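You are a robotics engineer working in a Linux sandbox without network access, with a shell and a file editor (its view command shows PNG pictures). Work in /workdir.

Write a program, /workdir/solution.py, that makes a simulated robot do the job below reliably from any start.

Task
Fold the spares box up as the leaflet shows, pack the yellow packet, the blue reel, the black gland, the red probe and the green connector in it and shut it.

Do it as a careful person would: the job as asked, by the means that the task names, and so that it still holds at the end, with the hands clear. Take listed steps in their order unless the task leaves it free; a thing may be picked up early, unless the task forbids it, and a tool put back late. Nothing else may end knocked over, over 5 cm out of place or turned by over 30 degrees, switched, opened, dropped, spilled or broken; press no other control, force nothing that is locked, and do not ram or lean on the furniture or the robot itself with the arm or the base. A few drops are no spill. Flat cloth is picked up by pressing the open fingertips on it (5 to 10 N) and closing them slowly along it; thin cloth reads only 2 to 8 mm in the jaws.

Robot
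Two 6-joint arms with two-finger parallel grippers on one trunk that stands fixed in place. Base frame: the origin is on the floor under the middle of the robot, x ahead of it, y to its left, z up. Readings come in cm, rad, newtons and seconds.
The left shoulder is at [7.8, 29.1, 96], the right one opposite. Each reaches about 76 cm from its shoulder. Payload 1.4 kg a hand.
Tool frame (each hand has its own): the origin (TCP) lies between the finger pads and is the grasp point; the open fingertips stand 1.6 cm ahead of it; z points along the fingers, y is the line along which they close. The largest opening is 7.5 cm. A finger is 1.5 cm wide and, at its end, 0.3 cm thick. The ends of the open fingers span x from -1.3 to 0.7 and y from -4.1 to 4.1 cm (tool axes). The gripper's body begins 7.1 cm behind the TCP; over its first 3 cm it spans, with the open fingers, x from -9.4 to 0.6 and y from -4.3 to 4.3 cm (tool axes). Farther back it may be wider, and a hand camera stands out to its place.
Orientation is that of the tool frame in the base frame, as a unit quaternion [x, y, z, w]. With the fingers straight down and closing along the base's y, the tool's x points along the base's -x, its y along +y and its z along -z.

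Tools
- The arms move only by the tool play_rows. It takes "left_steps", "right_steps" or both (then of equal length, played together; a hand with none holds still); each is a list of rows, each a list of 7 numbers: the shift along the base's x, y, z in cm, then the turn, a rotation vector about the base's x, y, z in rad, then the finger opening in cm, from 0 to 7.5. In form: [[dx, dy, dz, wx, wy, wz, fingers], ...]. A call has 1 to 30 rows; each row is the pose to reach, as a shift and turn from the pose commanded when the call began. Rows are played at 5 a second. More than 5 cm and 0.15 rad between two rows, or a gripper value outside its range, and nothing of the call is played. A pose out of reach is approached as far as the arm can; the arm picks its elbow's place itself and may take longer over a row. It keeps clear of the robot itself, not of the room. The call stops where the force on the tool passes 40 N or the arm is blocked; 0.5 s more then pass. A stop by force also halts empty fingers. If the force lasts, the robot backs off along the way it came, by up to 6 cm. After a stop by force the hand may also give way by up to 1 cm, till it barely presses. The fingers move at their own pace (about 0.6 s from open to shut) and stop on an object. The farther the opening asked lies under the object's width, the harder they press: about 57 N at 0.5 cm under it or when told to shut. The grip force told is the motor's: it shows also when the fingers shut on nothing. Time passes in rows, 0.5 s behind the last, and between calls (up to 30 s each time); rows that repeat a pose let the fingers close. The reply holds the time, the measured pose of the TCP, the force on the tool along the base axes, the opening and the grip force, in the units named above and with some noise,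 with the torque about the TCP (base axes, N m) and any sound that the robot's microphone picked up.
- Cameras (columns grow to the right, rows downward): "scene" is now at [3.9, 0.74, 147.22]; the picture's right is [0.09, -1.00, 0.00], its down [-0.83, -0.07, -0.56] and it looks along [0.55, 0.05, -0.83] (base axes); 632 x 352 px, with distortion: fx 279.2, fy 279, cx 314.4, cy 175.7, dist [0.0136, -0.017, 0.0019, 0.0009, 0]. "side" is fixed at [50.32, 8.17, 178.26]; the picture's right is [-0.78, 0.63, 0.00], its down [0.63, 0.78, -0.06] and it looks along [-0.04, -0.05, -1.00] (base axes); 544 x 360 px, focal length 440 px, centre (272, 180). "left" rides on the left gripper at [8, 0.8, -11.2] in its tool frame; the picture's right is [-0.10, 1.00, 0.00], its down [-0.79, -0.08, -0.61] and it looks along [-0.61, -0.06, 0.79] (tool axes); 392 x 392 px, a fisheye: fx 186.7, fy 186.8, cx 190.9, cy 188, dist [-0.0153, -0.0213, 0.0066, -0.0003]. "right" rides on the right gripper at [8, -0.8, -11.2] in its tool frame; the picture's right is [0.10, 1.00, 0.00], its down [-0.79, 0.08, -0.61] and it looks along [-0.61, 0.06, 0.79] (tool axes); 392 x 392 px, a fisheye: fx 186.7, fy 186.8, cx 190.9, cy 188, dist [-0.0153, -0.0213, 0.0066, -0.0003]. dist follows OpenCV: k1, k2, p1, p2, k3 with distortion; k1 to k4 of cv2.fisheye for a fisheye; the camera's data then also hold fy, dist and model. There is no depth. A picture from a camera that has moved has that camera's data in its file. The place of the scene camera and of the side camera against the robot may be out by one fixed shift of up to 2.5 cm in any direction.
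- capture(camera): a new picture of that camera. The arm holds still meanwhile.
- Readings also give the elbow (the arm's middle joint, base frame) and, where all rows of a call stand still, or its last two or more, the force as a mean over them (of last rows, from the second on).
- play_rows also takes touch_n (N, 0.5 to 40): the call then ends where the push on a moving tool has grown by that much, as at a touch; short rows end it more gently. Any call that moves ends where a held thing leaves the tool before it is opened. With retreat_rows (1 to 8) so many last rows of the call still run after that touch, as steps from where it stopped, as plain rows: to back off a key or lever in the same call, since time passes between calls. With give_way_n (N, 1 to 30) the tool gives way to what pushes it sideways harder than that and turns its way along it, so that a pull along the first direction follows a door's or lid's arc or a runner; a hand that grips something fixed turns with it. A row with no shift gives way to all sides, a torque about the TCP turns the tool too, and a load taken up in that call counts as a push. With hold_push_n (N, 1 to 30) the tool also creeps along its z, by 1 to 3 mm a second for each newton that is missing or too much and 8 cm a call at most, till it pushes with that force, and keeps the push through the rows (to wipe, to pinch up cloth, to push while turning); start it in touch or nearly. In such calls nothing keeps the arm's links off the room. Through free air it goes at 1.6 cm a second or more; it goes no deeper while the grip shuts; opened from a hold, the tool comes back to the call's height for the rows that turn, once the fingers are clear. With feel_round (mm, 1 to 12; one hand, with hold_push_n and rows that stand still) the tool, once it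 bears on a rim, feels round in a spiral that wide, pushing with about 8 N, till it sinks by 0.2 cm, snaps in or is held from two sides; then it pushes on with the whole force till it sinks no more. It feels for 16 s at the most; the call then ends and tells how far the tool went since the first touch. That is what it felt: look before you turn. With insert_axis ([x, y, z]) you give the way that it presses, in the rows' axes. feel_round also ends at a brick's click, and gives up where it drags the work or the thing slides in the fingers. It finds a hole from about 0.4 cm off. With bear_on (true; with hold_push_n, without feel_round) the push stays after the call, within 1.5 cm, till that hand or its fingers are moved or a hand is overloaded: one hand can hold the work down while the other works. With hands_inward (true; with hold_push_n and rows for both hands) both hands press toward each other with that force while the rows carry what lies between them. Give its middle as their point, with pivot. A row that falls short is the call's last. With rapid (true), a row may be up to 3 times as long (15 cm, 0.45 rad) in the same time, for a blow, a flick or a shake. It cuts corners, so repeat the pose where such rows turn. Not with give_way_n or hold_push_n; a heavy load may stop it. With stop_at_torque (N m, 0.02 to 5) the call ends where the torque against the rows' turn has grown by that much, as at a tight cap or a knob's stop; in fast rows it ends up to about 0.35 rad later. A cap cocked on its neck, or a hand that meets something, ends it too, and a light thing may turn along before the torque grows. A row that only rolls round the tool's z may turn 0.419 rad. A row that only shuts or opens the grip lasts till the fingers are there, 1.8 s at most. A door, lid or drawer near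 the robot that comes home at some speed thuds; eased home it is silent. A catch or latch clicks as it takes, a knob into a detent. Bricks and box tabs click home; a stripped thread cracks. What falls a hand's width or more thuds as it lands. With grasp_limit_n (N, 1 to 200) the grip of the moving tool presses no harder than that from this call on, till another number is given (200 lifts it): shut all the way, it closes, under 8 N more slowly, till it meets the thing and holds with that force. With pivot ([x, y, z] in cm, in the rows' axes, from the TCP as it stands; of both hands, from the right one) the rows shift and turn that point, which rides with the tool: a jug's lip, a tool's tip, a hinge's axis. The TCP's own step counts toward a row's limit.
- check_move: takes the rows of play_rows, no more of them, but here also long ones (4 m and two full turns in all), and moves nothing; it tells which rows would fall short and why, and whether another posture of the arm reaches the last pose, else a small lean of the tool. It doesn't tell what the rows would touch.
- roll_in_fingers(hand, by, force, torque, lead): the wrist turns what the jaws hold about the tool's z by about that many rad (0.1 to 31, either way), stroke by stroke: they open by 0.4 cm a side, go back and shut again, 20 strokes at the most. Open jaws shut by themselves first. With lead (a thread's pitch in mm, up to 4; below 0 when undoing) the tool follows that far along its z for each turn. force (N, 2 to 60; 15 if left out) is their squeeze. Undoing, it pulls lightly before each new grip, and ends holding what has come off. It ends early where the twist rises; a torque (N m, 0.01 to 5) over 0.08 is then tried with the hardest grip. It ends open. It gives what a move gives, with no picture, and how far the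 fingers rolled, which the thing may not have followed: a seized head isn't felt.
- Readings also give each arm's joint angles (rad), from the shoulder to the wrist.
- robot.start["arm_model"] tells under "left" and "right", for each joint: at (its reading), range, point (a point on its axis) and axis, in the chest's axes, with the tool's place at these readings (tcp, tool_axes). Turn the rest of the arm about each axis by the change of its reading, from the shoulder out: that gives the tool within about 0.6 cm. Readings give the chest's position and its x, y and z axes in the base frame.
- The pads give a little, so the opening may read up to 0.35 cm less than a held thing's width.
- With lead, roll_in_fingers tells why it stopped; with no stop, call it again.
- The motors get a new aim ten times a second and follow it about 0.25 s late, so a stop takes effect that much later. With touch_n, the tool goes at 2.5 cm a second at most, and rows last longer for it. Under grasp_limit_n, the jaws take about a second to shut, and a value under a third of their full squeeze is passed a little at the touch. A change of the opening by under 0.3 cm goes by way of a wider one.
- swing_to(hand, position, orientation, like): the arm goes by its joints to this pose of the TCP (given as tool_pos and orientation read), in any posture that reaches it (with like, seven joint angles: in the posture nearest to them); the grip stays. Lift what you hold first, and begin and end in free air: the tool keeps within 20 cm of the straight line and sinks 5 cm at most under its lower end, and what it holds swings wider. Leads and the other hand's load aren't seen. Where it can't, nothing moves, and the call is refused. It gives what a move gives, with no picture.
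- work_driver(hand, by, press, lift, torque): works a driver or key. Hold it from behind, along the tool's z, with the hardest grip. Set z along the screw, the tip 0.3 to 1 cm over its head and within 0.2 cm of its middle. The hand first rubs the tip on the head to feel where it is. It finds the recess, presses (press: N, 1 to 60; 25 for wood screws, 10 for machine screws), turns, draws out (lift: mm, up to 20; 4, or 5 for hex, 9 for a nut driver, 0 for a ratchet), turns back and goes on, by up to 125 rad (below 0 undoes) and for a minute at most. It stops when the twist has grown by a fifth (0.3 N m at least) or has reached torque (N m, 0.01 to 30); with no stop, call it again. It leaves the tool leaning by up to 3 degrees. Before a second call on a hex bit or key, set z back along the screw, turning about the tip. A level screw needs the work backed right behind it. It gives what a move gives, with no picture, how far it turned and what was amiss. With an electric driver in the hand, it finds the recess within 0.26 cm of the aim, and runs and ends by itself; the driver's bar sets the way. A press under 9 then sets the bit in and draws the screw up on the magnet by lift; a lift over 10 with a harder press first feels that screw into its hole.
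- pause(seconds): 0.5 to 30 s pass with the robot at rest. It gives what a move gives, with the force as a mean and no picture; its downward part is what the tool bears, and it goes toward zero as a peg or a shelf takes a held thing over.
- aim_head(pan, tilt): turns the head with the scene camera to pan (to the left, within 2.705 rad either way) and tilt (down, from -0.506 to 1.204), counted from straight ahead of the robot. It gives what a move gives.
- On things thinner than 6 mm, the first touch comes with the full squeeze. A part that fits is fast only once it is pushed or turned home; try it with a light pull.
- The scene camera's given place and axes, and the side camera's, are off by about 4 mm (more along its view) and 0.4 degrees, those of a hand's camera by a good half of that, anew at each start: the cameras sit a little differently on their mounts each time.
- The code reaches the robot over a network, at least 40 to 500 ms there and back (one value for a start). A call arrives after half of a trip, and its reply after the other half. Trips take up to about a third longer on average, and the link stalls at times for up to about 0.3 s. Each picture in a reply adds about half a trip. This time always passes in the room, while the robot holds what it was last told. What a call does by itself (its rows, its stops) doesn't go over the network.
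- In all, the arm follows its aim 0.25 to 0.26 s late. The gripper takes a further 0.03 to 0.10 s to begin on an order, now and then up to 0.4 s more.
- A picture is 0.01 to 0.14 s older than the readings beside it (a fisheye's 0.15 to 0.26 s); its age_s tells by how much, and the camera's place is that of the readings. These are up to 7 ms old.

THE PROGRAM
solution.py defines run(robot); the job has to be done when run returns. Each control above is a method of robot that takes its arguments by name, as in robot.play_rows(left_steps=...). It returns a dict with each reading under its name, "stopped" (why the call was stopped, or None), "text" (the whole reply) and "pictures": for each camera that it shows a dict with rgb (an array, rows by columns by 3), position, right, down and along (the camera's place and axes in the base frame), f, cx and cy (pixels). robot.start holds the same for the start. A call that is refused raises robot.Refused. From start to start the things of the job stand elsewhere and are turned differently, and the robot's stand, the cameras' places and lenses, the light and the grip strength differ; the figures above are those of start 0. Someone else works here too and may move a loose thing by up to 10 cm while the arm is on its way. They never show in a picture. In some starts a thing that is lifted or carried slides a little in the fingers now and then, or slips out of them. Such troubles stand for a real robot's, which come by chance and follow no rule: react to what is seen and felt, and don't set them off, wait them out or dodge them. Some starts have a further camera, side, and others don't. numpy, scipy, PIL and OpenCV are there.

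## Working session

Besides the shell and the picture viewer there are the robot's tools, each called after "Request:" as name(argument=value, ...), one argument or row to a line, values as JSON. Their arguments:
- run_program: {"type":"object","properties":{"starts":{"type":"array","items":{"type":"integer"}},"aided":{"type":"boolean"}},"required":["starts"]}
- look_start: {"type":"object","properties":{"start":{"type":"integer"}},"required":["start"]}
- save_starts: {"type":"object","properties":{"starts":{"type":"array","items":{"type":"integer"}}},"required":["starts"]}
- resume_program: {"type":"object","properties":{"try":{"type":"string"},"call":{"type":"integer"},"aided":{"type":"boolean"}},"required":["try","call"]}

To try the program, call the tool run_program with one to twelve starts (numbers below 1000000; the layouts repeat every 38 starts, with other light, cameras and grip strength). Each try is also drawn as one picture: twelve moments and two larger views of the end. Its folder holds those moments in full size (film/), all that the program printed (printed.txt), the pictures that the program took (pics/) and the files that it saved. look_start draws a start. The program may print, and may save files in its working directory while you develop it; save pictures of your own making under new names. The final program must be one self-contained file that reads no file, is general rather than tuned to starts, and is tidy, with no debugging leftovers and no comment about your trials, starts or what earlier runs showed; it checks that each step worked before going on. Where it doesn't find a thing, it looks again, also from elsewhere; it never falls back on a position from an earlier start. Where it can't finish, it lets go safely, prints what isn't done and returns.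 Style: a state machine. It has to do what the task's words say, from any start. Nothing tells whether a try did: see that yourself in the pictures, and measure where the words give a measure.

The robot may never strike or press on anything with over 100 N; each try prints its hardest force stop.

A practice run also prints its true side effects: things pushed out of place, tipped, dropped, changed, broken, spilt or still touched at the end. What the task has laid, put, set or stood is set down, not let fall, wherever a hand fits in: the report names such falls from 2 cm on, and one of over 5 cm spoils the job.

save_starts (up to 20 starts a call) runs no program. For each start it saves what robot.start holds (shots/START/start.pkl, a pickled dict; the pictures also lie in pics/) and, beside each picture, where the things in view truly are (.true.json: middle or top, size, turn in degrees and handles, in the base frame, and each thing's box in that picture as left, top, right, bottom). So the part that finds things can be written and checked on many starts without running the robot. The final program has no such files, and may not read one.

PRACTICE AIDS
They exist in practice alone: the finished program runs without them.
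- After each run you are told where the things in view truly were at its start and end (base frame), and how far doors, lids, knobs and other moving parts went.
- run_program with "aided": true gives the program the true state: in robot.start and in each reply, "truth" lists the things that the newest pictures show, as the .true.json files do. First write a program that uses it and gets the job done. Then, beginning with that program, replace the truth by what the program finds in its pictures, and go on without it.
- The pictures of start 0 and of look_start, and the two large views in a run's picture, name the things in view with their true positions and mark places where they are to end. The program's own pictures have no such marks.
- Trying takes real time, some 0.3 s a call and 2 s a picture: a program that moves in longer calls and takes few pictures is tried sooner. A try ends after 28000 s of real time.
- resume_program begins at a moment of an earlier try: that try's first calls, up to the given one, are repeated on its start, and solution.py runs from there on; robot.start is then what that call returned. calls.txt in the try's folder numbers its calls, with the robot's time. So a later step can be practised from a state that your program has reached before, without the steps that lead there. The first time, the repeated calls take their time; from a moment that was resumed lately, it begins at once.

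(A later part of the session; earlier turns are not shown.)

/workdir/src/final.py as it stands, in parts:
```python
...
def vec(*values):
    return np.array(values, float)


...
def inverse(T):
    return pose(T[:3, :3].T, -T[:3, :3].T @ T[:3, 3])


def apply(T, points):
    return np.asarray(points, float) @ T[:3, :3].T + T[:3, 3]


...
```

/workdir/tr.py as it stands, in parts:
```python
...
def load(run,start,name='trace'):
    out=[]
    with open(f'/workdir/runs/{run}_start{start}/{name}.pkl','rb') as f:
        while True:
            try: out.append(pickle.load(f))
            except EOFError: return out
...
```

```bash
cd /workdir && cat p/2_arm.py
```

```text
# ------------------------------------------------------------------ arms

JOINT_LOW = vec(-2.583, -1.536, 0.035, -1.536, 0.035, -2.059)
JOINT_HIGH = vec(1.2, 2.059, 3.054, 1.536, 3.107, 2.059)
SERVO_STIFFNESS = vec(80, 80, 80, 10, 10, 10)                    # N m per rad
JOINT_FLEX = np.radians([0.15, 0.04, 0.06, 0.48, 0.48, 0.48])    # rad per N m, unseen by the motors
WIDE = 7.5
TIP = vec(0.15, 0, 1.58)


def lattice(xs, ys, zs):
    return np.array(list(product(xs, ys, zs)), float)


# The hand above its fingers, as centres of small balls in the tool frame.
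HAND = np.vstack([lattice((-8.4, -6.4, -4.4, -2.4, -0.4), (-3.5, -1.2, 1.2, 3.5), (-8, -10)),
                  lattice((-6.4, -2.4), (-2, 2), (-12, -14.5, -17, -19.5)),
                  lattice((7.5, 9), (-1, 1), (-11, -13)), lattice((0, 2.5, 5), (0,), (-14,)),
                  lattice((-5, -7), (0,), (-5.5,))])
BULK = np.vstack([HAND, lattice((-9, -1), (-5.5, 5.5), (-9, -11))])     # what the robot keeps off its own body
HAND_AND_FINGERS = np.vstack([HAND, lattice((-0.3,), (0,), (1, -1, -3, -5)), lattice((-2.5,), (0,), (-2.5, -5))])


def finger_section(back):
    """The corners of the shut fingers that far behind their tips, from TIP."""
    half = np.interp(back, (0, 1.58, 3.58, 7.1), (0.3, 0.7, 1.3, 2.3))
    slant = np.interp(back, (0, 1.58, 4.1, 5.8, 7.1), (-0.4, -2, -4, -6, -9.5))
    return lattice((0.7, slant), (half, -half), (TIP[2] - back,)) - TIP


FINGERS = np.vstack([finger_section(back) for back in np.arange(0, 7.1, 0.2)])


@dataclass
class Way:
    """A waypoint: the true tool pose, the opening and the force to exert at a point of the tool."""
    pose: np.ndarray
    gap: float = None
    push: np.ndarray = field(default_factory=lambda: np.zeros(3))
    at: np.ndarray = field(default_factory=TIP.copy)

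    @classmethod
    def to(cls, point, R, gap=None, push=(0, 0, 0), at=TIP):
        return cls(pose(R, point - R @ at), gap, np.array(push, float), at)

    def moved(self, shift, gap=None):
        """The same waypoint, shifted and without force."""
        return Way(pose(None, shift) @ self.pose, self.gap if gap is None else gap, at=self.at)

    @property
    def point(self):
        return apply(self.pose, self.at)


class Chain:
    """The kinematics of one arm as its motors see it."""

    def __init__(self, model, side):
        moving = [0, 1, 3, 4, 5, 6]
        chest = pose(None, (0, 0, 96))
        u, _, vt = np.linalg.svd(np.array(model['tool_axes']).T)
        self.side = side
        self.shoulder = vec(6, 30 * side, 96)
        self.zero = np.array(model['at'])[moving]
        self.points = apply(chest, np.array(model['point'])[moving])
        self.axes = unit(np.array(model['axis'])[moving])
        self.tool = chest @ pose(u @ vt, model['tcp'])

    def forward(self, q):
        """The tool pose and each joint's place and axis."""
        T, points, axes = np.eye(4), [], []
        for point, axis, angle in zip(self.points, self.axes, q - self.zero):
            points.append(apply(T, point))
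            axes.append(T[:3, :3] @ axis)
            R = rotation(axis * angle)
            T = T @ pose(R, point - R @ point)
        return T @ self.tool, np.array(points), np.array(axes)

    def backward(self, T):
        """The joint angles for tool poses, how much reach is left over, and where the wrist's two big joints are."""
        x, y, z, p = (T[..., :3, k] for k in range(4))
        wrist = p - 16.63 * z - 4.4 * x - self.shoulder
        azimuth = np.arctan2(wrist[..., 1], wrist[..., 0])
        c, s = np.cos(azimuth), np.sin(azimuth)
        pitch = np.arctan2(-z[..., 2], z[..., 0] * c + z[..., 1] * s)
        pitch = np.where(pitch < -np.pi / 2, pitch + 2 * np.pi, pitch)
        out = np.hypot(wrist[..., 0], wrist[..., 1]) - 2 - 7.4 * np.cos(pitch)
        up = wrist[..., 2] + 7.4 * np.sin(pitch)
        upper, fore, span = 26.4, 25.22, np.hypot(out, up)
        bend = np.arccos(np.clip((span ** 2 - upper ** 2 - fore ** 2) / (2 * upper * fore), -1, 1))
        shoulder = np.pi / 2 - np.arctan2(up, out) - np.arctan2(fore * np.sin(bend), upper + fore * np.cos(bend))
        elbow = bend + 0.2402
        yaw = np.arcsin(np.clip(z[..., 1] * c - z[..., 0] * s, -1, 1))
        normal = np.stack([np.sin(pitch) * c, np.sin(pitch) * s, np.cos(pitch)], -1)
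        roll = np.arctan2((y * normal).sum(-1), -(x * normal).sum(-1))
        q = np.stack([-self.side * azimuth, shoulder, elbow, pitch + np.pi / 2 - shoulder - elbow,
                      np.pi / 2 + self.side * yaw, -self.side * roll], -1)
        from_trunk = np.hypot(np.maximum(0, (out + 2) * c - 9), np.maximum(0, up + 8)) - 4.5
        reach = np.min([upper + fore - span, from_trunk, 15 * np.minimum(q - JOINT_LOW, JOINT_HIGH - q).min(-1)], 0)
        return q, reach, self.shoulder + np.vstack([wrist, np.stack([(out + 2) * c, (out + 2) * s, up], -1)])

    def torques(self, q, loads):
        """The joint torques in N m from loads given as (link, point, force)."""
        _, points, axes = self.forward(q)
        return sum((axes * np.cross(point - points, force)).sum(1) * (np.arange(6) <= link)
                   for link, point, force in loads) / 100

    def flex(self, q, push, at):
        """How far the links bend under their weight and under a push of the tool."""
        T, points, _ = self.forward(q)
        return JOINT_FLEX * self.torques(q, [(1, points[1:3].mean(0), -14.7 * Z), (2, points[2:4].mean(0), -9.8 * Z),
                                             (3, points[4], -7.8 * Z), (5, apply(T, (-3, 0, -10)), -8.8 * Z),
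                                             (5, apply(T, at), -push)])

    def displaced(self, T, q, change):
        return self.forward(q + change)[0] @ inverse(self.forward(q)[0]) @ T


class Arm:
    """One arm, moved in true poses: its calibration, its give and its friction are made up for here."""

    # The likely size of its errors: six joint offsets, the camera's mount, the shoulder's place and tilt.
    ERRORS = np.r_[np.radians([1, 1, 1, 2.5, 2.5, 2.5]), 0.3, 0.3, 0.4, np.radians([0.3] * 3), [1.5] * 3,
                   np.radians([1, 1])]

    def __init__(self, rig, name, side):
        self.rig, self.name, self.side = rig, name, side
        self.chain = Chain(rig.readings['arm_model'][name], side)
        self.set_errors(np.zeros(len(self.ERRORS)))
        self.trim = np.zeros(6)
        self.command, self.opening = self.reading(), min(WIDE, self.gap)
        self.adrift = True      # the commanded pose is only roughly known
        self.other = None
        self.pressing = None    # the waypoint at which it holds the box down
        self.load = None        # while it carries a part: the waypoint at which it took it

    def set_errors(self, errors):
        shoulder = pose(None, self.chain.shoulder)
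        self.offsets, self.mount = errors[:6], nudge(errors[6:12])
        self.base = shoulder @ nudge(np.r_[errors[12:], 0]) @ inverse(shoulder)

    def read(self, what):
        return self.rig.readings[f'{self.name}_{what}']

    @property
    def gap(self):
        return self.read('finger_gap')

    def reading(self):
        return pose(Rotation.from_quat(self.read('orientation')).as_matrix(), self.read('tool_pos'))

    def pose(self, push=np.zeros(3), reading=None):
        """Where the tool truly is."""
        T = self.reading() if reading is None else reading
        q = self.chain.backward(T)[0]
        return self.base @ self.chain.displaced(T, q, self.offsets + self.chain.flex(q, push, TIP))

    def hides(self, eye, point):
        """Whether the hand is in the way from the eye to the point."""
        fingers = [lattice((0,), (side * (self.gap / 2 + 0.3),), (1, -0.5, -2, -3.5, -5)) for side in (1, -1)]
        rays = apply(self.pose(), np.vstack([HAND, *fingers])) - eye
        sight = unit(point - eye)
        return ((rays @ sight > 8) & (norm(np.cross(rays, sight)) < 1.5)).any()

    def joints(self, T):
        return self.chain.backward(inverse(self.base) @ T)[0]

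    def aim(self, way):
        """The pose to command so that the tool comes to the waypoint and pushes as asked."""
        T, q = inverse(self.base) @ way.pose, self.joints(way.pose)
        load = self.chain.torques(q, [(5, apply(T, way.at), way.push)])
        change = self.trim - self.offsets - self.chain.flex(q, way.push, way.at) + load / SERVO_STIFFNESS
        return self.chain.displaced(T, q, change)

    def eased(self, way):
        """The waypoint with no more force than the arm can exert there without being taken for blocked."""
        lag = norm(self.aim(way)[:3, 3] - self.aim(Way(way.pose))[:3, 3])
        return replace(way, push=way.push * min(1, 9 / max(lag, 1)))

    def margin(self, ways, obstacles=np.zeros((0, 3))):
        """The least room left by reach, joint ranges, the robot's body, the things around and the other arm."""
        poses = np.array([way.pose for way in ways])
        _, reach, wrist = self.chain.backward(inverse(self.base) @ poses)
        if reach.min() < -1:
            return reach.min()
        aims = np.array([self.aim(way) for way in ways])
        pushing, (x, _, z) = self.chain.backward(aims)[1], np.vstack([apply(T, BULK) for T in aims]).T
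        hand, whole = (np.vstack([apply(T, points) for T in poses]) for points in (HAND, HAND_AND_FINGERS))
        other = self.other.pose()
        other_hand, other_wrist = apply(other, HAND_AND_FINGERS), self.other.chain.backward(other)[2]
        return min(reach.min(), pushing.min(), np.maximum(x - 17.3, z - 90).min(), self.rig.clearance(hand).min() - 1.5,
                   self.rig.clearance(wrist).min() - 5.5, cdist(whole, other_hand).min() - 2.5,
                   cdist(wrist, other_hand).min() - 6.5, cdist(whole, other_wrist).min() - 6.5,
                   cdist(hand, obstacles).min(initial=99) - 1.8, cdist(wrist, obstacles).min(initial=99) - 6)

    def choose(self, plan, options, enough=1.5, **around):
        """The first option whose waypoints leave enough room, or else the one that leaves most."""
        self.trim = np.zeros(6)
        best, most = None, -np.inf
        for option in options:
            margin = self.margin(plan(*option), **around)
            if margin > most:
                best, most = option, margin
            if most >= enough:
                break
        return best, most

    def plan(self, plan, options, enough=1.5):
        return plan(*self.choose(plan, options, enough)[0])

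    def go(self, *ways, **options):
        return self.rig.move({self: ways}, **options)

    def follow(self, *ways, **options):
        """Goes through the waypoints, even if the card slips from between the fingers on the way."""
        for _ in range(5):
            reached = self.go(*ways, **options)
            if reached is None:
                break
            ways = ways[min(reached + 1, len(ways) - 1):]

    def grip(self, gap, **options):
        """Moves only the fingers."""
        return self.rig.move({self: [Way(None, gap)]}, **options)

    def settle(self, way, limit=0.04):
        self.rig.settle({self: way}, limit)

    def press(self, way):
        """Sets the fingertips down at the waypoint and leaves them pushing."""
        self.travel(way.moved(8 * Z))
        self.settle(way.moved(0.8 * Z))
        self.follow(way.moved(-0.5 * Z), way, step=0.4, hold=1, grasp_limit_n=200)
        self.pressing = way

    def leave(self, *shifts, step=3):
        """Stops pressing and goes by these shifts from where it is."""
        self.trim, self.pressing = np.zeros(6), None
        self.follow(*map(Way(self.pose()).moved, shifts), step=step)

    def rise(self, shift=(0, 0, 0)):
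        self.leave(0.8 * Z, 4 * Z - 4 * self.pose()[:3, 2] + shift)

    def resync(self):
        """Makes the commanded pose known again; for free air."""
        self.command = T = self.reading()
        try:
            self.rig.take(self.rig.robot.swing_to(
                hand=self.name, position=T[:3, 3].tolist(), like=self.read('joint angles'),
                orientation=Rotation.from_matrix(T[:3, :3]).as_quat().tolist()))
            self.adrift = False
        except self.rig.robot.Refused:
            pass

    def aloft(self, T, height):
        """The pose lifted to the height, tilted as far as it takes to stay in reach, and drawn back from the shelf."""
        position = T[:3, 3] + Z * max(0, height - apply(T, TIP)[2])
        axis = np.cross(position - self.chain.shoulder, Z)
        poses = np.array([pose(turn(axis, angle) @ T[:3, :3], position) for angle in range(0, 42, 3)])
        _, reach, wrist = self.chain.backward(inverse(self.base) @ poses)
        best = np.argmax(np.minimum(np.minimum(reach, 1.2), self.rig.clearance(wrist).reshape(2, -1).min(0) - 5))
        points = np.vstack([apply(poses[best], HAND), wrist[best::len(poses)] + (4, 4, 0)])[:, :2]
        return pose(None, (X + Y) * min(0, (self.rig.shelf - points).max(1).min() - 2)) @ poses[best]

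    def route(self, way, height):
        """Waypoints up, across by the joints and down to the goal."""
        self.trim = np.zeros(6)
        start, end = self.aloft(self.pose(), height), self.aloft(way.pose, height)
        first, last = self.joints(start), self.joints(end)
        shares = np.linspace(0, 1, int(np.abs(last - first).max() / 0.18) + 2)[1:-1]
        between = [self.aloft(self.base @ self.chain.forward(first + (last - first) * share)[0], height)
                   for share in shares]
        return [Way(T) for T in (start, *between)] + [Way(end, way.gap), way]

    def travel(self, way, height=None):
        return self.rig.travel({self: way}, height)


class Rig:
    """The robot: its readings, its two arms and its cameras."""

    def __init__(self, robot):
        self.robot, self.readings = robot, dict(robot.start)
        self.arms = self.left, self.right = Arm(self, 'left', 1), Arm(self, 'right', -1)
        self.left.other, self.right.other = self.right, self.left
        self.head = np.eye(4)
        self.headroom = TABLE + 12      # fingertips at this height pass over all that is on the table
        self.horizon = [0], [np.inf]    # for each y, the x at which the leaflet stands
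        self.shelf = vec(999, 999)      # the near corner of what stands beside the table
        self.clicks = 0

    def clearance(self, points):
        """How far these points keep from the robot's body, the table, the leaflet and the shelf."""
        x, y, z = points.T
        return np.min([np.maximum(x - 16, z - 89.5), z - TABLE, np.interp(y, *self.horizon) + 0.2 * (z - TABLE) + 1.5 - x,
                       (self.shelf - points[:, :2]).max(1)], 0)

    def take(self, reply):
        self.readings.update(reply)
        self.clicks += reply.get('heard', '').count('click')
        return reply

    def pause(self, seconds):
        self.take(self.robot.pause(seconds=seconds))

    def view(self, arm=None):
        """A new picture from a hand's camera, or else from the head's."""
        camera = arm.name if arm else 'scene'
        view = View(self.take(self.robot.capture(camera=camera))['pictures'][camera], arm)
        view.pose = self.camera_pose(view)
        return view

    def camera_pose(self, view):
        if view.arm is None:
            return view.nominal @ self.head
        return view.arm.pose(reading=view.reading) @ view.arm.mount @ inverse(view.reading) @ view.nominal

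    def travel(self, goals, height=None):
        routes = {}
        for arm, way in goals.items():
            routes[arm] = arm.route(way, height or self.headroom)
            if arm.adrift:
                arm.go(routes[arm][0], hold=1)
                arm.resync()
        slipped = self.move(routes, step=4)
        for arm, way in goals.items():
            if slipped is None and way.point[2] < TABLE + 16 and norm(apply(arm.pose(), way.at) - way.point) > 5:
                raise Stopped('the hand did not get there')
        return slipped

    def settle(self, goals, limit):
        """Goes to waypoints and trims away what friction and unforeseen forces leave, by up to that many rad."""
        paths = {arm: [way] for arm, way in goals.items()}
        self.move(paths, hold=1)
        for _ in range(4):
            poses = {arm: arm.pose(way.push) for arm, way in goals.items()}
            if all(norm(apply(poses[arm], way.at) - way.point) < 0.15 and norm(difference(poses[arm], way.pose)[3:]) < 0.02
                   for arm, way in goals.items()):
                break
            for arm, way in goals.items():
                arm.trim = np.clip(arm.trim + 0.8 * (arm.joints(way.pose) - arm.joints(poses[arm])), -limit, limit)
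            self.move(paths, hold=1)

    @staticmethod
    def rows(paths, first, step, ramp, hold):
        """Cuts paths, from that waypoint on, into rows short enough to be played.
        Each row has its waypoint's number and each arm's pose and opening."""
        rows, now = [], {arm: (arm.command, arm.opening) for arm in paths}
        for number in range(first, max(len(path) for path in paths.values())):
            goal, count = {}, 1
            for arm, path in paths.items():
                way, (T, gap) = path[min(number, len(path) - 1)], now[arm]
                goal[arm] = (T if way.pose is None else arm.aim(way), gap if way.gap is None else way.gap)
                change = difference(T, goal[arm][0])
                count = max(count, norm(change[:3]) / step, norm(change[3:]) / 0.135,
                            ramp * abs(goal[arm][1] - gap) / 0.9)
            for share in np.linspace(0, 1, int(np.ceil(count)) + 1)[1:]:
                row = {}
                for arm in paths:
                    gap = now[arm][1] + (goal[arm][1] - now[arm][1]) * (share if ramp else 1)
                    last = rows[-1][1][arm][1] if rows else arm.opening
                    # A very small change of the opening would go by way of a wider one.
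                    row[arm] = (blend(now[arm][0], goal[arm][0], share), last if abs(gap - last) < 0.33 else gap)
                rows.append((number, row))
            now = goal
        return rows + rows[-1:] * hold

    def play(self, rows, options):
        """Plays rows in one call and keeps track of what is commanded.
        Returns the waypoint at which the call ended early, or None."""
        steps = {f'{arm.name}_steps': [[*difference(arm.command, row[arm][0]).tolist(), float(np.clip(row[arm][1], 0, WIDE))]
                                       for _, row in rows] for arm in rows[0][1]}
        reply = self.take(self.robot.play_rows(**steps, **options))
        short = {arm: text for key, text in reply.items() for arm in rows[0][1] if arm.name in key and 'reach' in key}
        ends = [int(number) for text in (reply['stopped'] or '', *short.values()) for number in re.findall(r'row (\d+)', text)]
        end = min(ends + [len(rows)]) - 1
        for arm, (T, gap) in rows[end][1].items():
            if arm in short:
                before = rows[end - 1][1][arm][0] if end else arm.command
                missing = float((re.findall(r'short by ([\d.]+) cm', short[arm]) or [0])[0])
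                T, arm.adrift = blend(T, before, min(1, missing / (norm(difference(T, before)[:3]) + 0.01))), True
            arm.command, arm.opening = T, gap
        if reply['stopped']:
            for arm in self.arms:
                arm.command, arm.adrift = arm.reading(), True
        return rows[end][0] if short or reply['stopped'] else None

    def move(self, paths, step=3.0, hold=0, ramp=False, **options):
        """Plays the arms' paths together, leaving out waypoints that are out of reach. Returns the number of the
        waypoint at which a held thing left the fingers, or None; raises Stopped when a hand ran into something."""
        rows = self.rows(paths, 0, step, ramp, hold)
        while rows:
            ended = self.play(rows[:30], options)
            if stop := self.readings['stopped']:
                if 'left the tool' not in stop:
                    raise Stopped(stop)
                for arm in self.arms:
                    if arm.pressing and arm not in paths:
                        arm.follow(arm.pressing, step=1)
                return ended
            rows = rows[30:] if ended is None else self.rows(paths, ended + 1, step, ramp, hold)
        return None
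```

```bash
cd /workdir && cat src/devjob.py; python3 - <<'E'
from tr import *
L=load('064',6,'log'); print(L[3].keys() if len(L)>3 else L)
for e in L[:14]: print(e['kind'],e.get('n'),e.get('tag'))
T=load('064',6); print(T[100].keys(), T[100]['who'])
E
```

```text
"dev harness: truth overrides + logging"
import sys,os,time,pickle,traceback,zlib; sys.path.insert(0,'/workdir/src')
import final
from final import *
np.set_printoptions(precision=1,suppress=True,linewidth=200)
TN={h:'spares box '+h.replace('wing','lid wing').replace('flap','lid flap') for h in HINGES}
AB={h:''.join(w[0] for w in h.split()).upper() for h in HINGES}; AB['flap']='FL'; AB['lid']='LID'
KNOWN=set(pickle.load(open('/workdir/shots/0/start.pkl','rb')))|{'truth'}
START=int(os.getcwd().split('start')[-1].split('_')[0]) if 'start' in os.getcwd() else 33
class D: T={}; fresh=set(); G=np.eye(4); log=[]; job=None; cache=False; n=0
def P(*a,**k): print(*a,**k,flush=True)
_take=Rig.take
def take(s,r):
    D.n+=1
    for t in r.get('truth',[]): D.T[t['name']]=t; D.fresh.add(t['name'])
    odd=[k+': '+str(v)[:150] for k,v in r.items() if k not in KNOWN and 'mean' not in k and 'allow a turn' not in k and 'stop' not in k and k!='taken']
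    if odd: P('   !',D.n,str(odd).split('can: ')[-1].replace('the arm would meet','meets').replace('(1 is at the shoulder)','')[:110])
    if r['stopped']: P('   STOP',D.n,r['stopped'][11:80],r['left_force'],r['right_force'])
    return _take(s,r)
Rig.take=take
_move=Rig.move
def move(s,paths,*a,**k):
    err=None; D.moving=True
    try: return _move(s,paths,*a,**k)
    finally:
        fr=sys._getframe(1); names=[]
        while fr and len(names)<5: names.append(fr.f_code.co_name); fr=fr.f_back
        R=s.readings
        with open('trace.pkl','ab') as f: pickle.dump(dict(n=D.n,t=R['clock'],who=names,box=D.job.bench.box and D.job.bench.box.pose,k=k,text=R['text'][:0],stop=R['stopped'],
          arms={x.name:dict(goal=(paths[x][-1].pose,paths[x][-1].gap,paths[x][-1].push,paths[x][-1].at) if x in paths else None,pose=x.pose(paths[x][-1].push if x in paths else np.zeros(3)),cmd=x.command,read=x.reading(),gap=x.gap,ff=x.read('finger_force'),force=x.read('force'),q=x.read('joint angles')) for x in s.arms}),f)
Rig.move=move
def truebox():
    b=D.T['spares box']; yaw=b['yaw']; c=vec(*b['centre']); e=[]
    for n,y in (('lid flap',25.57),('lid',12.27),('inner wall',-12.93)):
        t=D.T.get('spares box '+n)
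        if t and t['name'] in D.fresh:
            d=turn(Z,-yaw)@(vec(*t['pivot'])-c)
            if abs(d[1]-y)<.3: e.append((-d[0]/y,y*y))
    if e: yaw+=np.clip(np.degrees(sum(a*w for a,w in e)/(60+sum(w for a,w in e))),-.5,.5)
    return D.G@table_pose(c[0],c[1],yaw)
def trueangles():
    A={h:D.T[TN[h]]['now'] for h in HINGES if TN[h] in D.T}
    for n,k,L in (('lid','back wall',5.12),('wall top','front wall',5.13)):
        if TN[k] not in D.fresh and TN[n] in D.fresh and 'spares box' in D.fresh:
            b=D.T['spares box']; d=turn(Z,-b['yaw'])@(vec(*D.T[TN[n]]['pivot'])-vec(*b['centre'])); A[k]=D.T[TN[k]]['now']=bearing((abs(d[1])-7.15,d[2]))
    return A
def angstr(names=HINGES):
    A=trueangles(); b=D.T.get('spares box')
    return ' '.join('%s=%.0f%s'%(AB[h],A[h],'' if TN[h] in D.fresh else '?') for h in names if h in A and abs(A[h])>1.5)+(' @%.1f,%.1f,%.0f t%s'%(*b['centre'][:2],b['yaw']%360,b['tilt']) if b else '')
def trueplace(part):
    t=D.T[part.name]; return D.G@table_pose(*t['centre'][:2],t['yaw']+90*(t['size'][0]<t['size'][1]))
_init=View.__init__
def init(s,p,arm): _init(s,p,arm); s.raw=p
View.__init__=init
def packv(v): return dict(pic={k:x for k,x in v.raw.items() if k!='rgb'},png=cv2.imencode('.png',v.raw['rgb'])[1],pose=v.pose,arm=v.arm and v.arm.name,tools=[a.pose() for a in D.job.rig.arms])
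def log(kind,views,**k):
    with open('log.pkl','ab') as f: pickle.dump(dict(kind=kind,n=D.n,views=[packv(v) for v in views],T=dict(D.T),fresh=set(D.fresh),G=D.G,**k),f)
def snap(tag,names=HINGES,cams=(None,)):
    D.fresh=set(); rig=D.job.rig
    views=[rig.view(c) for c in cams]
    log('snap',views,tag=tag,true=(truebox(),trueangles()))
    P('    ',tag,angstr(names),'gap %.2f f%.0f'%(D.job.hands.front_arm.gap,D.job.hands.front_arm.read('finger_force')),rig.left.read('force'),rig.right.read('force'))
_cal=Bench.calibrate
def calibrate(s,ov):
    f='/workdir/cal/new_%d.pkl'%START
    if os.path.exists(f) and D.cache:
        c=Calibration(s.rig,s.box); c.first_guess,e=pickle.load(open(f,'rb')); c.first_guess=Box(c.first_guess); c.misfits(e); s.box=c.box; ok=True
    else:
        ok=_cal(s,ov); c=D.cal
        P('cal',ok,list(Counter(o.view.arm and o.view.arm.name for o in c.outlines).values()),'rms %.2f'%np.mean([np.sqrt(np.mean(m**2)) for m in c.misfits(c.errors)[:-2]]),[m.round(1) for m in c.misfits(c.errors)[-2:]])
        if ok: pickle.dump((c.first_guess.pose,c.errors),open(f,'wb'))
    if 'spares box' in D.T:
        D.G=np.eye(4); D.G=s.box.pose@inverse(D.B0)
    P('table front %.1f left %.1f leaflet %.1f G'%(s.front_edge,s.left_edge,s.leaflet),(s.box.pose[:2,3]-D.B0[:2,3]) if 'spares box' in D.T else '','t=%.0f'%s.rig.readings['clock']); return ok
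Bench.calibrate=calibrate
_ci=Calibration.__init__
def ci(s,*a): _ci(s,*a); D.cal=s
Calibration.__init__=ci
_fb=Bench.find_blank
def fb(s):
    v=_fb(s)
    if 'spares box' in D.T: D.G=np.eye(4); D.B0=truebox()
    return v
Bench.find_blank=fb
_watch=Bench.watch
def watch(s,*a): D.fresh=set(); D.views=_watch(s,*a); return D.views
Bench.watch=watch
_measure=final.measure
def measure(views,box,hoped):
    new,share=_measure(views,box,hoped); msg=''
    if 'spares box' in D.T:
        A=trueangles(); T=truebox(); e=difference(T,new.pose); log('look',views,before=(box.pose,box.angles),hoped=hoped,true=(T,A),got=(new.pose,new.angles))
        names=[h for h in HINGES if h in hoped or abs(A.get(h,0)-new.angles[h])>9 and TN[h] in D.fresh]
        msg=' '.join('%s=%.0f/%.0f%s'%(AB[h],new.angles[h],A.get(h,0),'' if TN[h] in D.fresh else '?') for h in names)
        if norm(e[:3])>.45 or abs(e[5])>.025: msg+=' POSE %.1f %.1f %.1f'%(e[0],e[1],np.degrees(e[5]))
        if D.T['spares box']['tilt']>2: msg+=' TILT %d'%D.T['spares box']['tilt']
    else:
        log('look',views,before=(box.pose,box.angles),hoped=hoped,got=(new.pose,new.angles)); msg=' '.join('%s=%.0f'%(AB[h],new.angles[h]) for h in hoped)
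    P('  look %.0fs'%D.job.rig.readings['clock'],msg,'@%.1f,%.1f,%.0f'%(*new.pose[:2,3],bearing(new.pose[:,0])%360),'share %.2f'%share*int(share<.6))
    return new,share
final.measure=measure
def parterr(s,p):
    if p.name not in D.fresh: return ''
    e=inverse(trueplace(p))@s.places[p]; a=0 if p.round else (bearing(e[:,0])+90)%180-90
    return ' ERR %s %.1f %.1f %.0f'%(p.name[:3],*e[:2,3],a) if norm(e[:2,3])>.8 or abs(a)>12 else ''
_spot=Bench.spot
def spot(s,v,p,*a):
    r=_spot(s,v,p,*a); D.worth=r[0]; D.seen.append('%s%.2f'%(p.name[:3],r[0]))
    if v is not D.lastview: D.lastview=v; log('spot',[v],part=p.name,around=a[0],box=(s.box.pose,s.box.angles))
    return r
Bench.spot=spot; D.lastview=None; D.seen=[]
_fp=Bench.find_parts
def find_parts(s,parts):
    D.fresh=set(); D.seen=[]; first=not s.places
    try: _fp(s,parts)
    finally: P('  parts',*(D.seen if first or len(D.seen)>len(parts) else ()),*('%.0f,%.0f'%tuple(s.places[p][:2,3])+parterr(s,p) for p in parts if p in s.places))
Bench.find_parts=find_parts
_loc=Bench.locate
def locate(s,part,arm):
    D.fresh=set(); old=s.places[part]; r=_loc(s,part,arm); b=inverse(s.box.pose)@s.places[part]; moved=norm(old[:3,3]-s.places[part][:3,3])
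    if D.worth<.65 or moved>1.2 or parterr(s,part) or norm(b[:2,3])<8: P('  locate %.2f moved %.1f box(%.1f %.1f %.0f)'%(D.worth,moved,*b[:2,3],bearing(b[:,0])),parterr(s,part))
    return r
Bench.locate=locate
def traced(cls,name):
    f=getattr(cls,name)
    def g(s,*a,**k):
        P(name,*[x.name if hasattr(x,'name') else np.round(x,1) if isinstance(x,(float,np.floating)) else '' if isinstance(x,(Way,np.ndarray,cKDTree)) else x for x in a]); r=f(s,*a,**k)
        if isinstance(r,(bool,np.bool_)) and not r: P('   ->',r)
        return r
    setattr(cls,name,g)
for n in 'press_lid straddle_front drag pinch_up push_over fold_ear roll_front lock_front press_wall_top lift_lid raise_lid lower_lid tuck_flap pick put draw_closer'.split(): traced(Hands,n)
traced(Job,'recover'); traced(Job,'set_aside')
_choose=Arm.choose
def choose(s,plan,options,enough=1.5,**k):
    o,m=_choose(s,plan,options,enough,**k)
    if not k and (m<1 or len(o)>2): P('   <%s %s %.1f>'%(s.name,tuple(np.round(x,1).item() if not isinstance(x,str) else x for x in o),m))
    return o,m
Arm.choose=choose
def main(robot,cls=Job):
    t=time.time()
    for x in robot.start.get('truth',[]): D.T[x['name']]=x
    try: D.job=cls(robot); D.job.run()
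    except Stuck as e: P('STUCK',e)
    except Exception: P(traceback.format_exc())
    P('FINAL',D.job.step.name,D.job.trouble,angstr())
    P('END sim %.0f real %.0f cpu %.0f'%(D.job.rig.readings['clock'],time.time()-t,time.process_time()),'\n'*3000)
dict_keys(['kind', 'n', 'views', 'T', 'fresh', 'G', 'part', 'around', 'box'])
spot 103 None
spot 109 None
spot 122 None
spot 126 None
spot 140 None
spot 144 None
spot 157 None
look 162 None
look 172 None
look 182 None
look 197 None
look 212 None
look 227 None
look 242 None
dict_keys(['n', 't', 'who', 'box', 'k', 'text', 'stop', 'arms']) ['travel', 'park', 'find_parts', 'find_parts', 'set_aside']
```

```bash
cd /workdir && cat > q20.py <<'E'
import sys,glob
from tr import *
for run in sys.argv[1:]:
  for d in sorted(glob.glob(f'runs/{run}_start*')):
    s=int(d.split('start')[1])
    try: L=load(run,s,'log'); T=load(run,s)
    except Exception: continue
    looks=[e for e in L if e['kind']=='look']
    for a,b in zip(looks,looks[1:]):
        if list(b['hoped'])!=['wall top']: continue
        R=[r for r in T if a['n']<r['n']<b['n'] and 'pinch_up' in r['who'] and 'settle' not in r['who'] and 'travel' not in r['who']]
        if len(R)<6: continue
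        B=inverse(a['got'][0]); B2=inverse(b['got'][0])
        out=[]
        for r in R[1:-1]:
            x=[x for x in r['arms'].values() if x['goal']][0]; G,gap,push,at=x['goal']
            tips=[apply(B@x['pose'],vec(0.15,sg*(x['gap']/2+.15),1.58)) for sg in (1,-1)]
            inner=max(tips,key=lambda p:p[1])
            out.append('%.2f/%.0f(%.1f)'%(x['gap'],x['ff'],inner[1]+12.28))
        A=b['true'][1]; A0=a['true'][1]
        print(run,s,'%.0f,%.0f->%.0f,%.0f'%(A0['wall top'],A0['inner wall'],A['wall top'],A['inner wall']),'m%.0f'%b['got'][1]['wall top'],*out,'box %.1f'%(B@b['got'][0])[1,3])
E
python3 q20.py 063 064
```

```text
063 12 -0,0->9,-0 m11 7.28/0(1.0) 7.25/0(0.8) 6.73/6(0.7) 6.36/5(0.7) 6.30/8(0.7) 5.39/0(0.3) box -0.0
063 13 -0,0->9,-1 m9 7.31/0(1.0) 7.29/0(0.8) 7.09/4(0.8) 6.01/6(0.4) 6.03/10(0.5) 4.29/0(-0.8) box 0.0
063 13 9,-1->8,-0 m8 7.35/0(1.1) 7.35/0(1.1) 5.89/12(0.6) 5.66/14(0.4) 3.63/0(0.1) box 0.3
063 13 8,-0->12,0 m12 7.28/0(1.0) 7.29/0(0.9) 6.11/18(0.8) 5.81/11(0.5) 5.08/10(0.2) box 0.2
063 15 -0,0->9,0 m8 7.35/0(1.0) 7.30/0(0.7) 6.78/6(0.7) 6.26/5(0.7) 6.24/10(0.7) 4.29/0(-1.1) box 0.0
063 15 9,0->11,4 m14 7.27/0(1.0) 7.24/0(0.7) 7.07/4(0.9) 6.21/4(0.8) 5.90/11(0.5) 4.98/10(0.1) box 0.1
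063 18 -0,0->10,-1 m9 7.28/0(0.9) 7.30/0(0.7) 7.09/4(0.8) 6.04/6(0.5) 6.05/11(0.5) 4.27/0(-0.6) box 0.1
063 18 10,-1->10,3 m13 7.29/0(1.0) 7.30/0(0.9) 6.05/11(0.7) 6.04/10(0.7) 4.98/10(0.2) box 0.3
063 19 -0,0->4,-1 m4 7.36/0(1.0) 7.31/0(0.7) 6.87/4(0.8) 6.13/5(0.5) 6.09/9(0.5) 4.44/0(0.2) box -0.3
063 19 4,-1->5,-1 m5 7.31/0(1.0) 7.28/0(0.8) 6.53/4(0.8) 6.31/7(0.7) 6.31/7(0.7) 4.42/0(0.2) box -0.0
063 19 5,-1->11,-1 m10 7.36/0(1.0) 7.31/0(0.7) 6.62/4(0.5) 5.86/5(0.1) 5.83/9(0.1) 5.08/10(-0.4) box -0.4
063 19 11,-1->12,5 m16 7.29/0(1.0) 7.30/0(1.0) 5.89/14(0.6) 5.56/9(0.3) 5.06/10(0.1) box 0.0
063 22 -0,0->1,1 m3 7.38/0(1.0) 7.35/0(0.8) 6.52/5(0.7) 5.35/0(-0.0) 5.34/0(0.1) 4.19/0(0.0) box -0.3
063 22 1,1->10,-1 m10 7.26/0(0.9) 7.26/0(0.7) 6.38/4(0.6) 6.16/4(0.6) 6.17/11(0.6) 4.46/0(-0.8) box 0.1
063 22 10,-1->10,4 m13 7.26/0(1.0) 7.27/1(0.9) 5.70/12(0.4) 5.65/12(0.3) 5.01/10(0.1) box 0.1
063 3 -0,0->6,-1 m5 7.36/0(1.1) 7.30/0(0.8) 6.92/5(0.9) 6.26/8(0.8) 6.26/8(0.8) 4.51/0(0.6) box -0.0
063 3 6,-1->9,-2 m7 7.28/0(1.0) 7.26/0(0.8) 6.43/5(0.8) 6.17/10(0.7) 6.17/10(0.7) 4.95/8(0.1) box 0.3
063 3 9,-2->11,3 m13 7.29/0(1.1) 7.27/0(0.9) 6.81/6(0.7) 5.55/12(0.1) 5.55/12(0.2) 5.10/8(0.0) box -0.2
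063 34 -0,0->2,-1 m2 7.34/0(1.0) 7.31/0(0.8) 7.09/5(0.8) 6.25/8(0.8) 6.25/8(0.8) 4.38/0(0.5) box -0.0
063 34 2,-1->4,1 m6 7.37/0(1.1) 7.30/0(0.8) 6.75/4(0.8) 5.86/11(0.4) 5.78/12(0.3) 4.30/0(0.3) box -0.1
063 34 4,1->10,-1 m10 7.30/0(1.0) 7.25/0(0.8) 6.78/4(0.6) 5.94/5(0.3) 5.92/10(0.3) 5.12/10(-0.1) box -0.2
063 34 10,-1->12,3 m16 7.24/0(1.0) 7.26/0(0.9) 6.23/8(0.9) 6.23/8(0.8) 5.01/10(0.2) box 0.2
063 36 -0,0->7,1 m8 7.33/0(0.9) 7.31/0(0.8) 6.78/4(0.7) 5.76/3(0.2) 5.74/10(0.2) 5.10/9(-0.2) box -0.2
063 36 7,1->9,4 m14 7.28/0(1.0) 7.29/0(0.9) 6.00/0(0.5) 5.87/14(0.6) 4.91/8(0.0) box 0.1
063 5 -0,0->1,1 m3 7.35/0(1.0) 7.34/0(0.8) 6.23/5(0.6) 5.45/10(-0.0) 5.37/0(-0.1) 4.19/0(-0.0) box -0.3
063 5 1,1->1,-0 m2 7.36/0(1.1) 7.39/0(0.8) 7.12/5(0.9) 6.24/6(0.9) 5.83/8(0.5) 4.22/0(0.2) box -0.0
063 5 1,-0->1,0 m3 7.29/0(1.1) 7.26/0(0.8) 6.13/14(0.4) 5.27/0(-0.2) 5.26/0(-0.2) 4.21/0(-0.2) box -0.5
063 5 1,0->4,-1 m4 7.38/0(1.0) 7.37/0(0.8) 6.43/5(0.7) 6.14/6(0.7) 5.84/13(0.5) 4.48/0(0.2) box -0.1
063 5 4,-1->3,-0 m4 7.34/0(1.0) 7.32/0(0.8) 6.21/10(0.5) 6.17/8(0.6) 6.16/7(0.6) 4.25/0(-0.0) box -0.2
063 5 3,-0->6,1 m8 7.32/0(1.0) 7.28/0(0.8) 6.55/5(0.8) 5.74/0(0.1) 5.48/2(0.0) 4.31/0(0.0) box -0.3
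063 5 6,1->10,-1 m11 7.35/0(1.1) 7.36/0(1.0) 6.10/10(0.8) 6.03/8(0.7) 4.94/7(0.2) box 0.1
063 7 -0,0->4,-1 m4 7.33/0(1.0) 7.31/0(0.8) 6.75/5(0.8) 6.07/6(0.4) 6.06/10(0.5) 4.42/0(0.2) box -0.3
063 7 4,-1->5,8 m11 7.30/0(1.0) 7.27/0(0.8) 6.75/5(0.7) 5.49/1(-0.1) 5.48/2(-0.1) 5.12/7(-0.3) box -0.3
063 9 -0,0->1,1 m3 7.32/0(1.0) 7.30/0(1.0) 7.09/5(1.0) 5.38/0(0.6) 5.34/0(0.6) 4.30/0(0.6) box -0.3
063 9 1,1->3,7 m10 7.37/0(1.0) 7.34/0(0.8) 6.78/5(0.7) 6.10/5(0.7) 5.73/10(0.4) 5.07/8(0.2) box -0.0
063 9 3,7->4,13 m16 7.32/0(1.1) 7.33/0(1.1) 6.14/7(1.0) 5.79/10(0.7) 4.93/6(0.3) box 0.2
064 10 -0,0->9,-1 m8 7.28/0(0.9) 7.28/0(0.7) 6.68/6(0.7) 6.17/5(0.7) 6.15/10(0.7) 4.58/0(0.3) box -0.1
064 10 9,-1->10,5 m13 7.27/0(1.0) 7.28/0(0.9) 6.17/6(0.9) 5.88/10(0.6) 5.02/9(0.2) box 0.2
064 11 -0,0->10,-1 m10 7.39/0(1.1) 7.34/0(0.9) 7.13/5(0.9) 6.37/5(0.9) 6.35/10(0.8) 4.54/0(-0.5) box 0.0
064 11 10,-1->12,-2 m11 7.31/0(1.1) 7.32/0(1.0) 6.28/9(1.0) 6.27/9(1.0) 5.07/10(0.5) box 0.7
064 12 -0,0->9,-1 m9 7.25/0(1.0) 7.27/0(0.8) 6.77/5(0.8) 6.29/4(0.7) 6.28/9(0.7) 5.43/10(0.2) box -0.1
064 12 9,-1->15,-1 m15 7.36/0(1.1) 7.37/0(1.0) 6.29/6(0.9) 6.23/10(0.9) 5.42/9(0.4) box 0.1
064 16 -0,0->1,-1 m1 7.33/0(1.0) 7.34/0(0.8) 6.78/5(0.7) 5.85/6(0.4) 5.85/10(0.4) 4.20/0(0.3) box -0.3
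064 16 1,-1->1,-1 m1 7.31/0(0.9) 7.31/0(0.8) 6.77/5(0.7) 6.19/10(0.7) 6.19/10(0.7) 4.32/0(0.2) box -0.1
064 16 1,-1->1,-1 m1 7.27/0(1.0) 7.23/0(0.8) 6.76/4(0.6) 6.12/7(0.5) 6.12/8(0.5) 4.27/0(0.2) box -0.5
064 16 1,-1->2,1 m3 7.35/0(1.1) 7.30/0(0.9) 6.80/4(0.9) 5.80/11(0.4) 5.79/11(0.5) 4.26/0(0.4) box -0.2
064 16 2,1->2,1 m4 7.32/0(1.0) 7.27/0(0.8) 6.82/4(0.7) 5.26/0(0.1) 5.32/0(0.1) 4.22/0(0.1) box -0.3
064 16 2,1->3,9 m11 7.29/0(1.0) 7.29/0(0.8) 7.02/5(0.8) 6.10/6(0.8) 5.67/16(0.4) 5.11/7(0.1) box -0.1
064 17 -0,0->9,-1 m8 7.28/0(0.9) 7.25/0(0.8) 7.03/4(0.8) 6.12/6(0.6) 6.12/10(0.6) 4.57/0(0.2) box -0.1
064 17 9,-1->10,-2 m9 7.27/0(1.1) 7.28/0(1.0) 6.21/7(1.0) 6.21/7(1.0) 5.13/10(0.5) box 0.4
064 17 10,-2->15,-1 m14 7.26/0(1.0) 7.28/0(0.9) 6.12/5(0.9) 5.95/11(0.7) 5.15/8(0.3) box 0.3
064 18 -0,0->10,-1 m9 7.35/0(1.0) 7.31/0(0.7) 6.85/6(0.8) 6.09/6(0.5) 6.07/11(0.5) 4.34/0(-0.7) box -0.1
064 18 10,-1->11,3 m14 7.30/0(1.1) 7.31/1(0.9) 5.97/17(0.6) 5.91/14(0.6) 5.03/7(0.2) box 0.3
064 23 -0,0->8,-1 m8 7.34/0(0.8) 7.30/0(0.7) 6.89/5(0.7) 5.96/4(0.5) 5.98/10(0.5) 4.45/0(-0.7) box -0.1
064 23 8,-1->9,4 m13 7.35/0(0.9) 7.33/0(0.7) 7.10/5(0.8) 5.72/0(0.2) 5.53/0(0.2) 5.01/10(-0.1) box 0.0
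064 24 -0,0->2,-2 m1 7.35/0(1.0) 7.32/0(0.8) 6.76/4(0.7) 6.22/9(0.7) 6.22/9(0.7) 4.41/0(0.4) box 0.0
064 24 2,-2->2,-1 m2 7.29/0(1.0) 7.26/0(0.8) 6.82/5(0.9) 5.77/10(0.4) 5.77/10(0.4) 4.27/0(0.2) box -0.1
064 24 2,-1->3,-0 m3 7.34/0(1.0) 7.30/0(0.7) 6.87/5(0.7) 6.22/7(0.7) 6.18/7(0.6) 4.25/0(0.4) box -0.2
064 24 3,-0->8,0 m9 7.32/0(1.0) 7.31/0(0.8) 6.50/6(0.7) 5.67/6(0.2) 5.66/11(0.2) 5.11/10(-0.1) box -0.3
064 24 8,0->10,2 m13 7.25/0(1.0) 7.26/0(0.9) 5.93/11(0.6) 5.93/11(0.6) 2.89/0(0.1) box -0.0
064 25 -0,0->4,-1 m4 7.34/0(1.0) 7.31/0(0.8) 6.71/6(0.8) 6.43/5(0.8) 6.19/14(0.6) 4.41/0(0.4) box -0.1
064 25 4,-1->5,-0 m5 7.39/0(1.0) 7.32/0(0.7) 6.34/11(0.7) 6.33/9(0.7) 6.33/8(0.7) 4.34/0(0.4) box -0.1
064 25 5,-0->5,6 m10 7.26/0(0.9) 7.23/0(0.7) 6.75/4(0.5) 5.99/9(0.3) 5.97/9(0.4) 4.98/7(-0.1) box -0.0
064 25 5,6->5,11 m15 7.34/0(1.0) 7.36/1(1.0) 6.00/9(0.6) 5.99/8(0.6) 4.96/8(0.2) box 0.2
064 26 -0,0->10,-1 m10 7.36/0(1.1) 7.33/0(0.9) 6.83/6(0.9) 6.28/3(0.8) 6.24/10(0.7) 4.54/0(-0.3) box -0.1
064 26 10,-1->13,-1 m13 7.34/0(1.0) 7.35/0(0.9) 6.28/8(1.0) 6.27/8(0.9) 5.11/14(0.5) box 0.4
064 36 -0,0->1,-0 m2 7.25/0(1.0) 7.27/0(0.8) 6.66/4(0.8) 5.93/10(0.4) 5.93/9(0.4) 4.20/0(0.3) box -0.3
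064 36 1,-0->1,-1 m2 7.34/0(1.1) 7.30/0(0.7) 7.08/5(0.8) 6.00/5(0.5) 5.95/10(0.5) 4.25/0(0.4) box -0.1
064 36 1,-1->1,-0 m2 7.32/0(1.1) 7.30/0(0.9) 6.31/13(0.8) 5.71/6(0.2) 5.71/10(0.3) 4.19/0(0.2) box -0.2
064 36 1,-0->1,1 m3 7.34/0(1.1) 7.34/0(0.9) 7.09/4(0.8) 5.66/9(0.0) 5.66/9(0.1) 4.20/0(0.0) box -0.4
064 36 1,1->1,1 m3 7.27/0(0.9) 7.23/0(0.8) 6.71/6(0.6) 6.30/15(0.7) 5.74/0(0.4) 4.39/0(0.3) box -0.4
064 36 1,1->1,1 m4 7.38/0(1.2) 7.33/0(0.9) 6.46/5(0.7) 5.35/0(-0.2) 5.34/0(-0.2) 4.27/0(-0.1) box -0.3
064 36 1,1->1,-1 m2 7.32/0(1.0) 7.26/0(0.7) 6.81/5(0.6) 6.24/7(0.6) 6.24/7(0.6) 4.31/0(0.2) box -0.2
064 36 1,-1->7,-1 m7 7.35/0(1.0) 7.32/0(0.8) 6.80/4(0.8) 6.25/3(0.8) 6.26/10(0.8) 4.46/0(0.5) box -0.2
064 36 7,-1->13,-1 m14 7.32/0(1.0) 7.25/0(0.8) 6.49/4(0.6) 6.28/3(0.6) 6.23/10(0.6) 5.09/7(0.1) box 0.1
064 6 -0,0->1,1 m2 7.31/0(1.0) 7.25/0(0.8) 6.32/5(0.6) 5.46/0(0.4) 5.45/0(0.5) 4.32/0(0.4) box -0.5
064 6 1,1->2,-1 m2 7.39/0(1.0) 7.33/0(0.8) 6.26/11(0.6) 6.17/8(0.6) 6.17/8(0.7) 4.38/0(0.1) box 0.0
064 6 2,-1->1,7 m7 7.35/0(1.1) 7.31/0(0.9) 6.36/5(0.6) 5.44/9(-0.1) 5.44/9(-0.0) 4.28/0(-0.4) box 0.0
064 6 1,7->2,12 m12 7.38/0(1.0) 7.31/0(0.9) 6.76/4(0.9) 6.22/7(0.9) 6.22/7(0.9) 4.59/7(-0.1) box 0.4
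```

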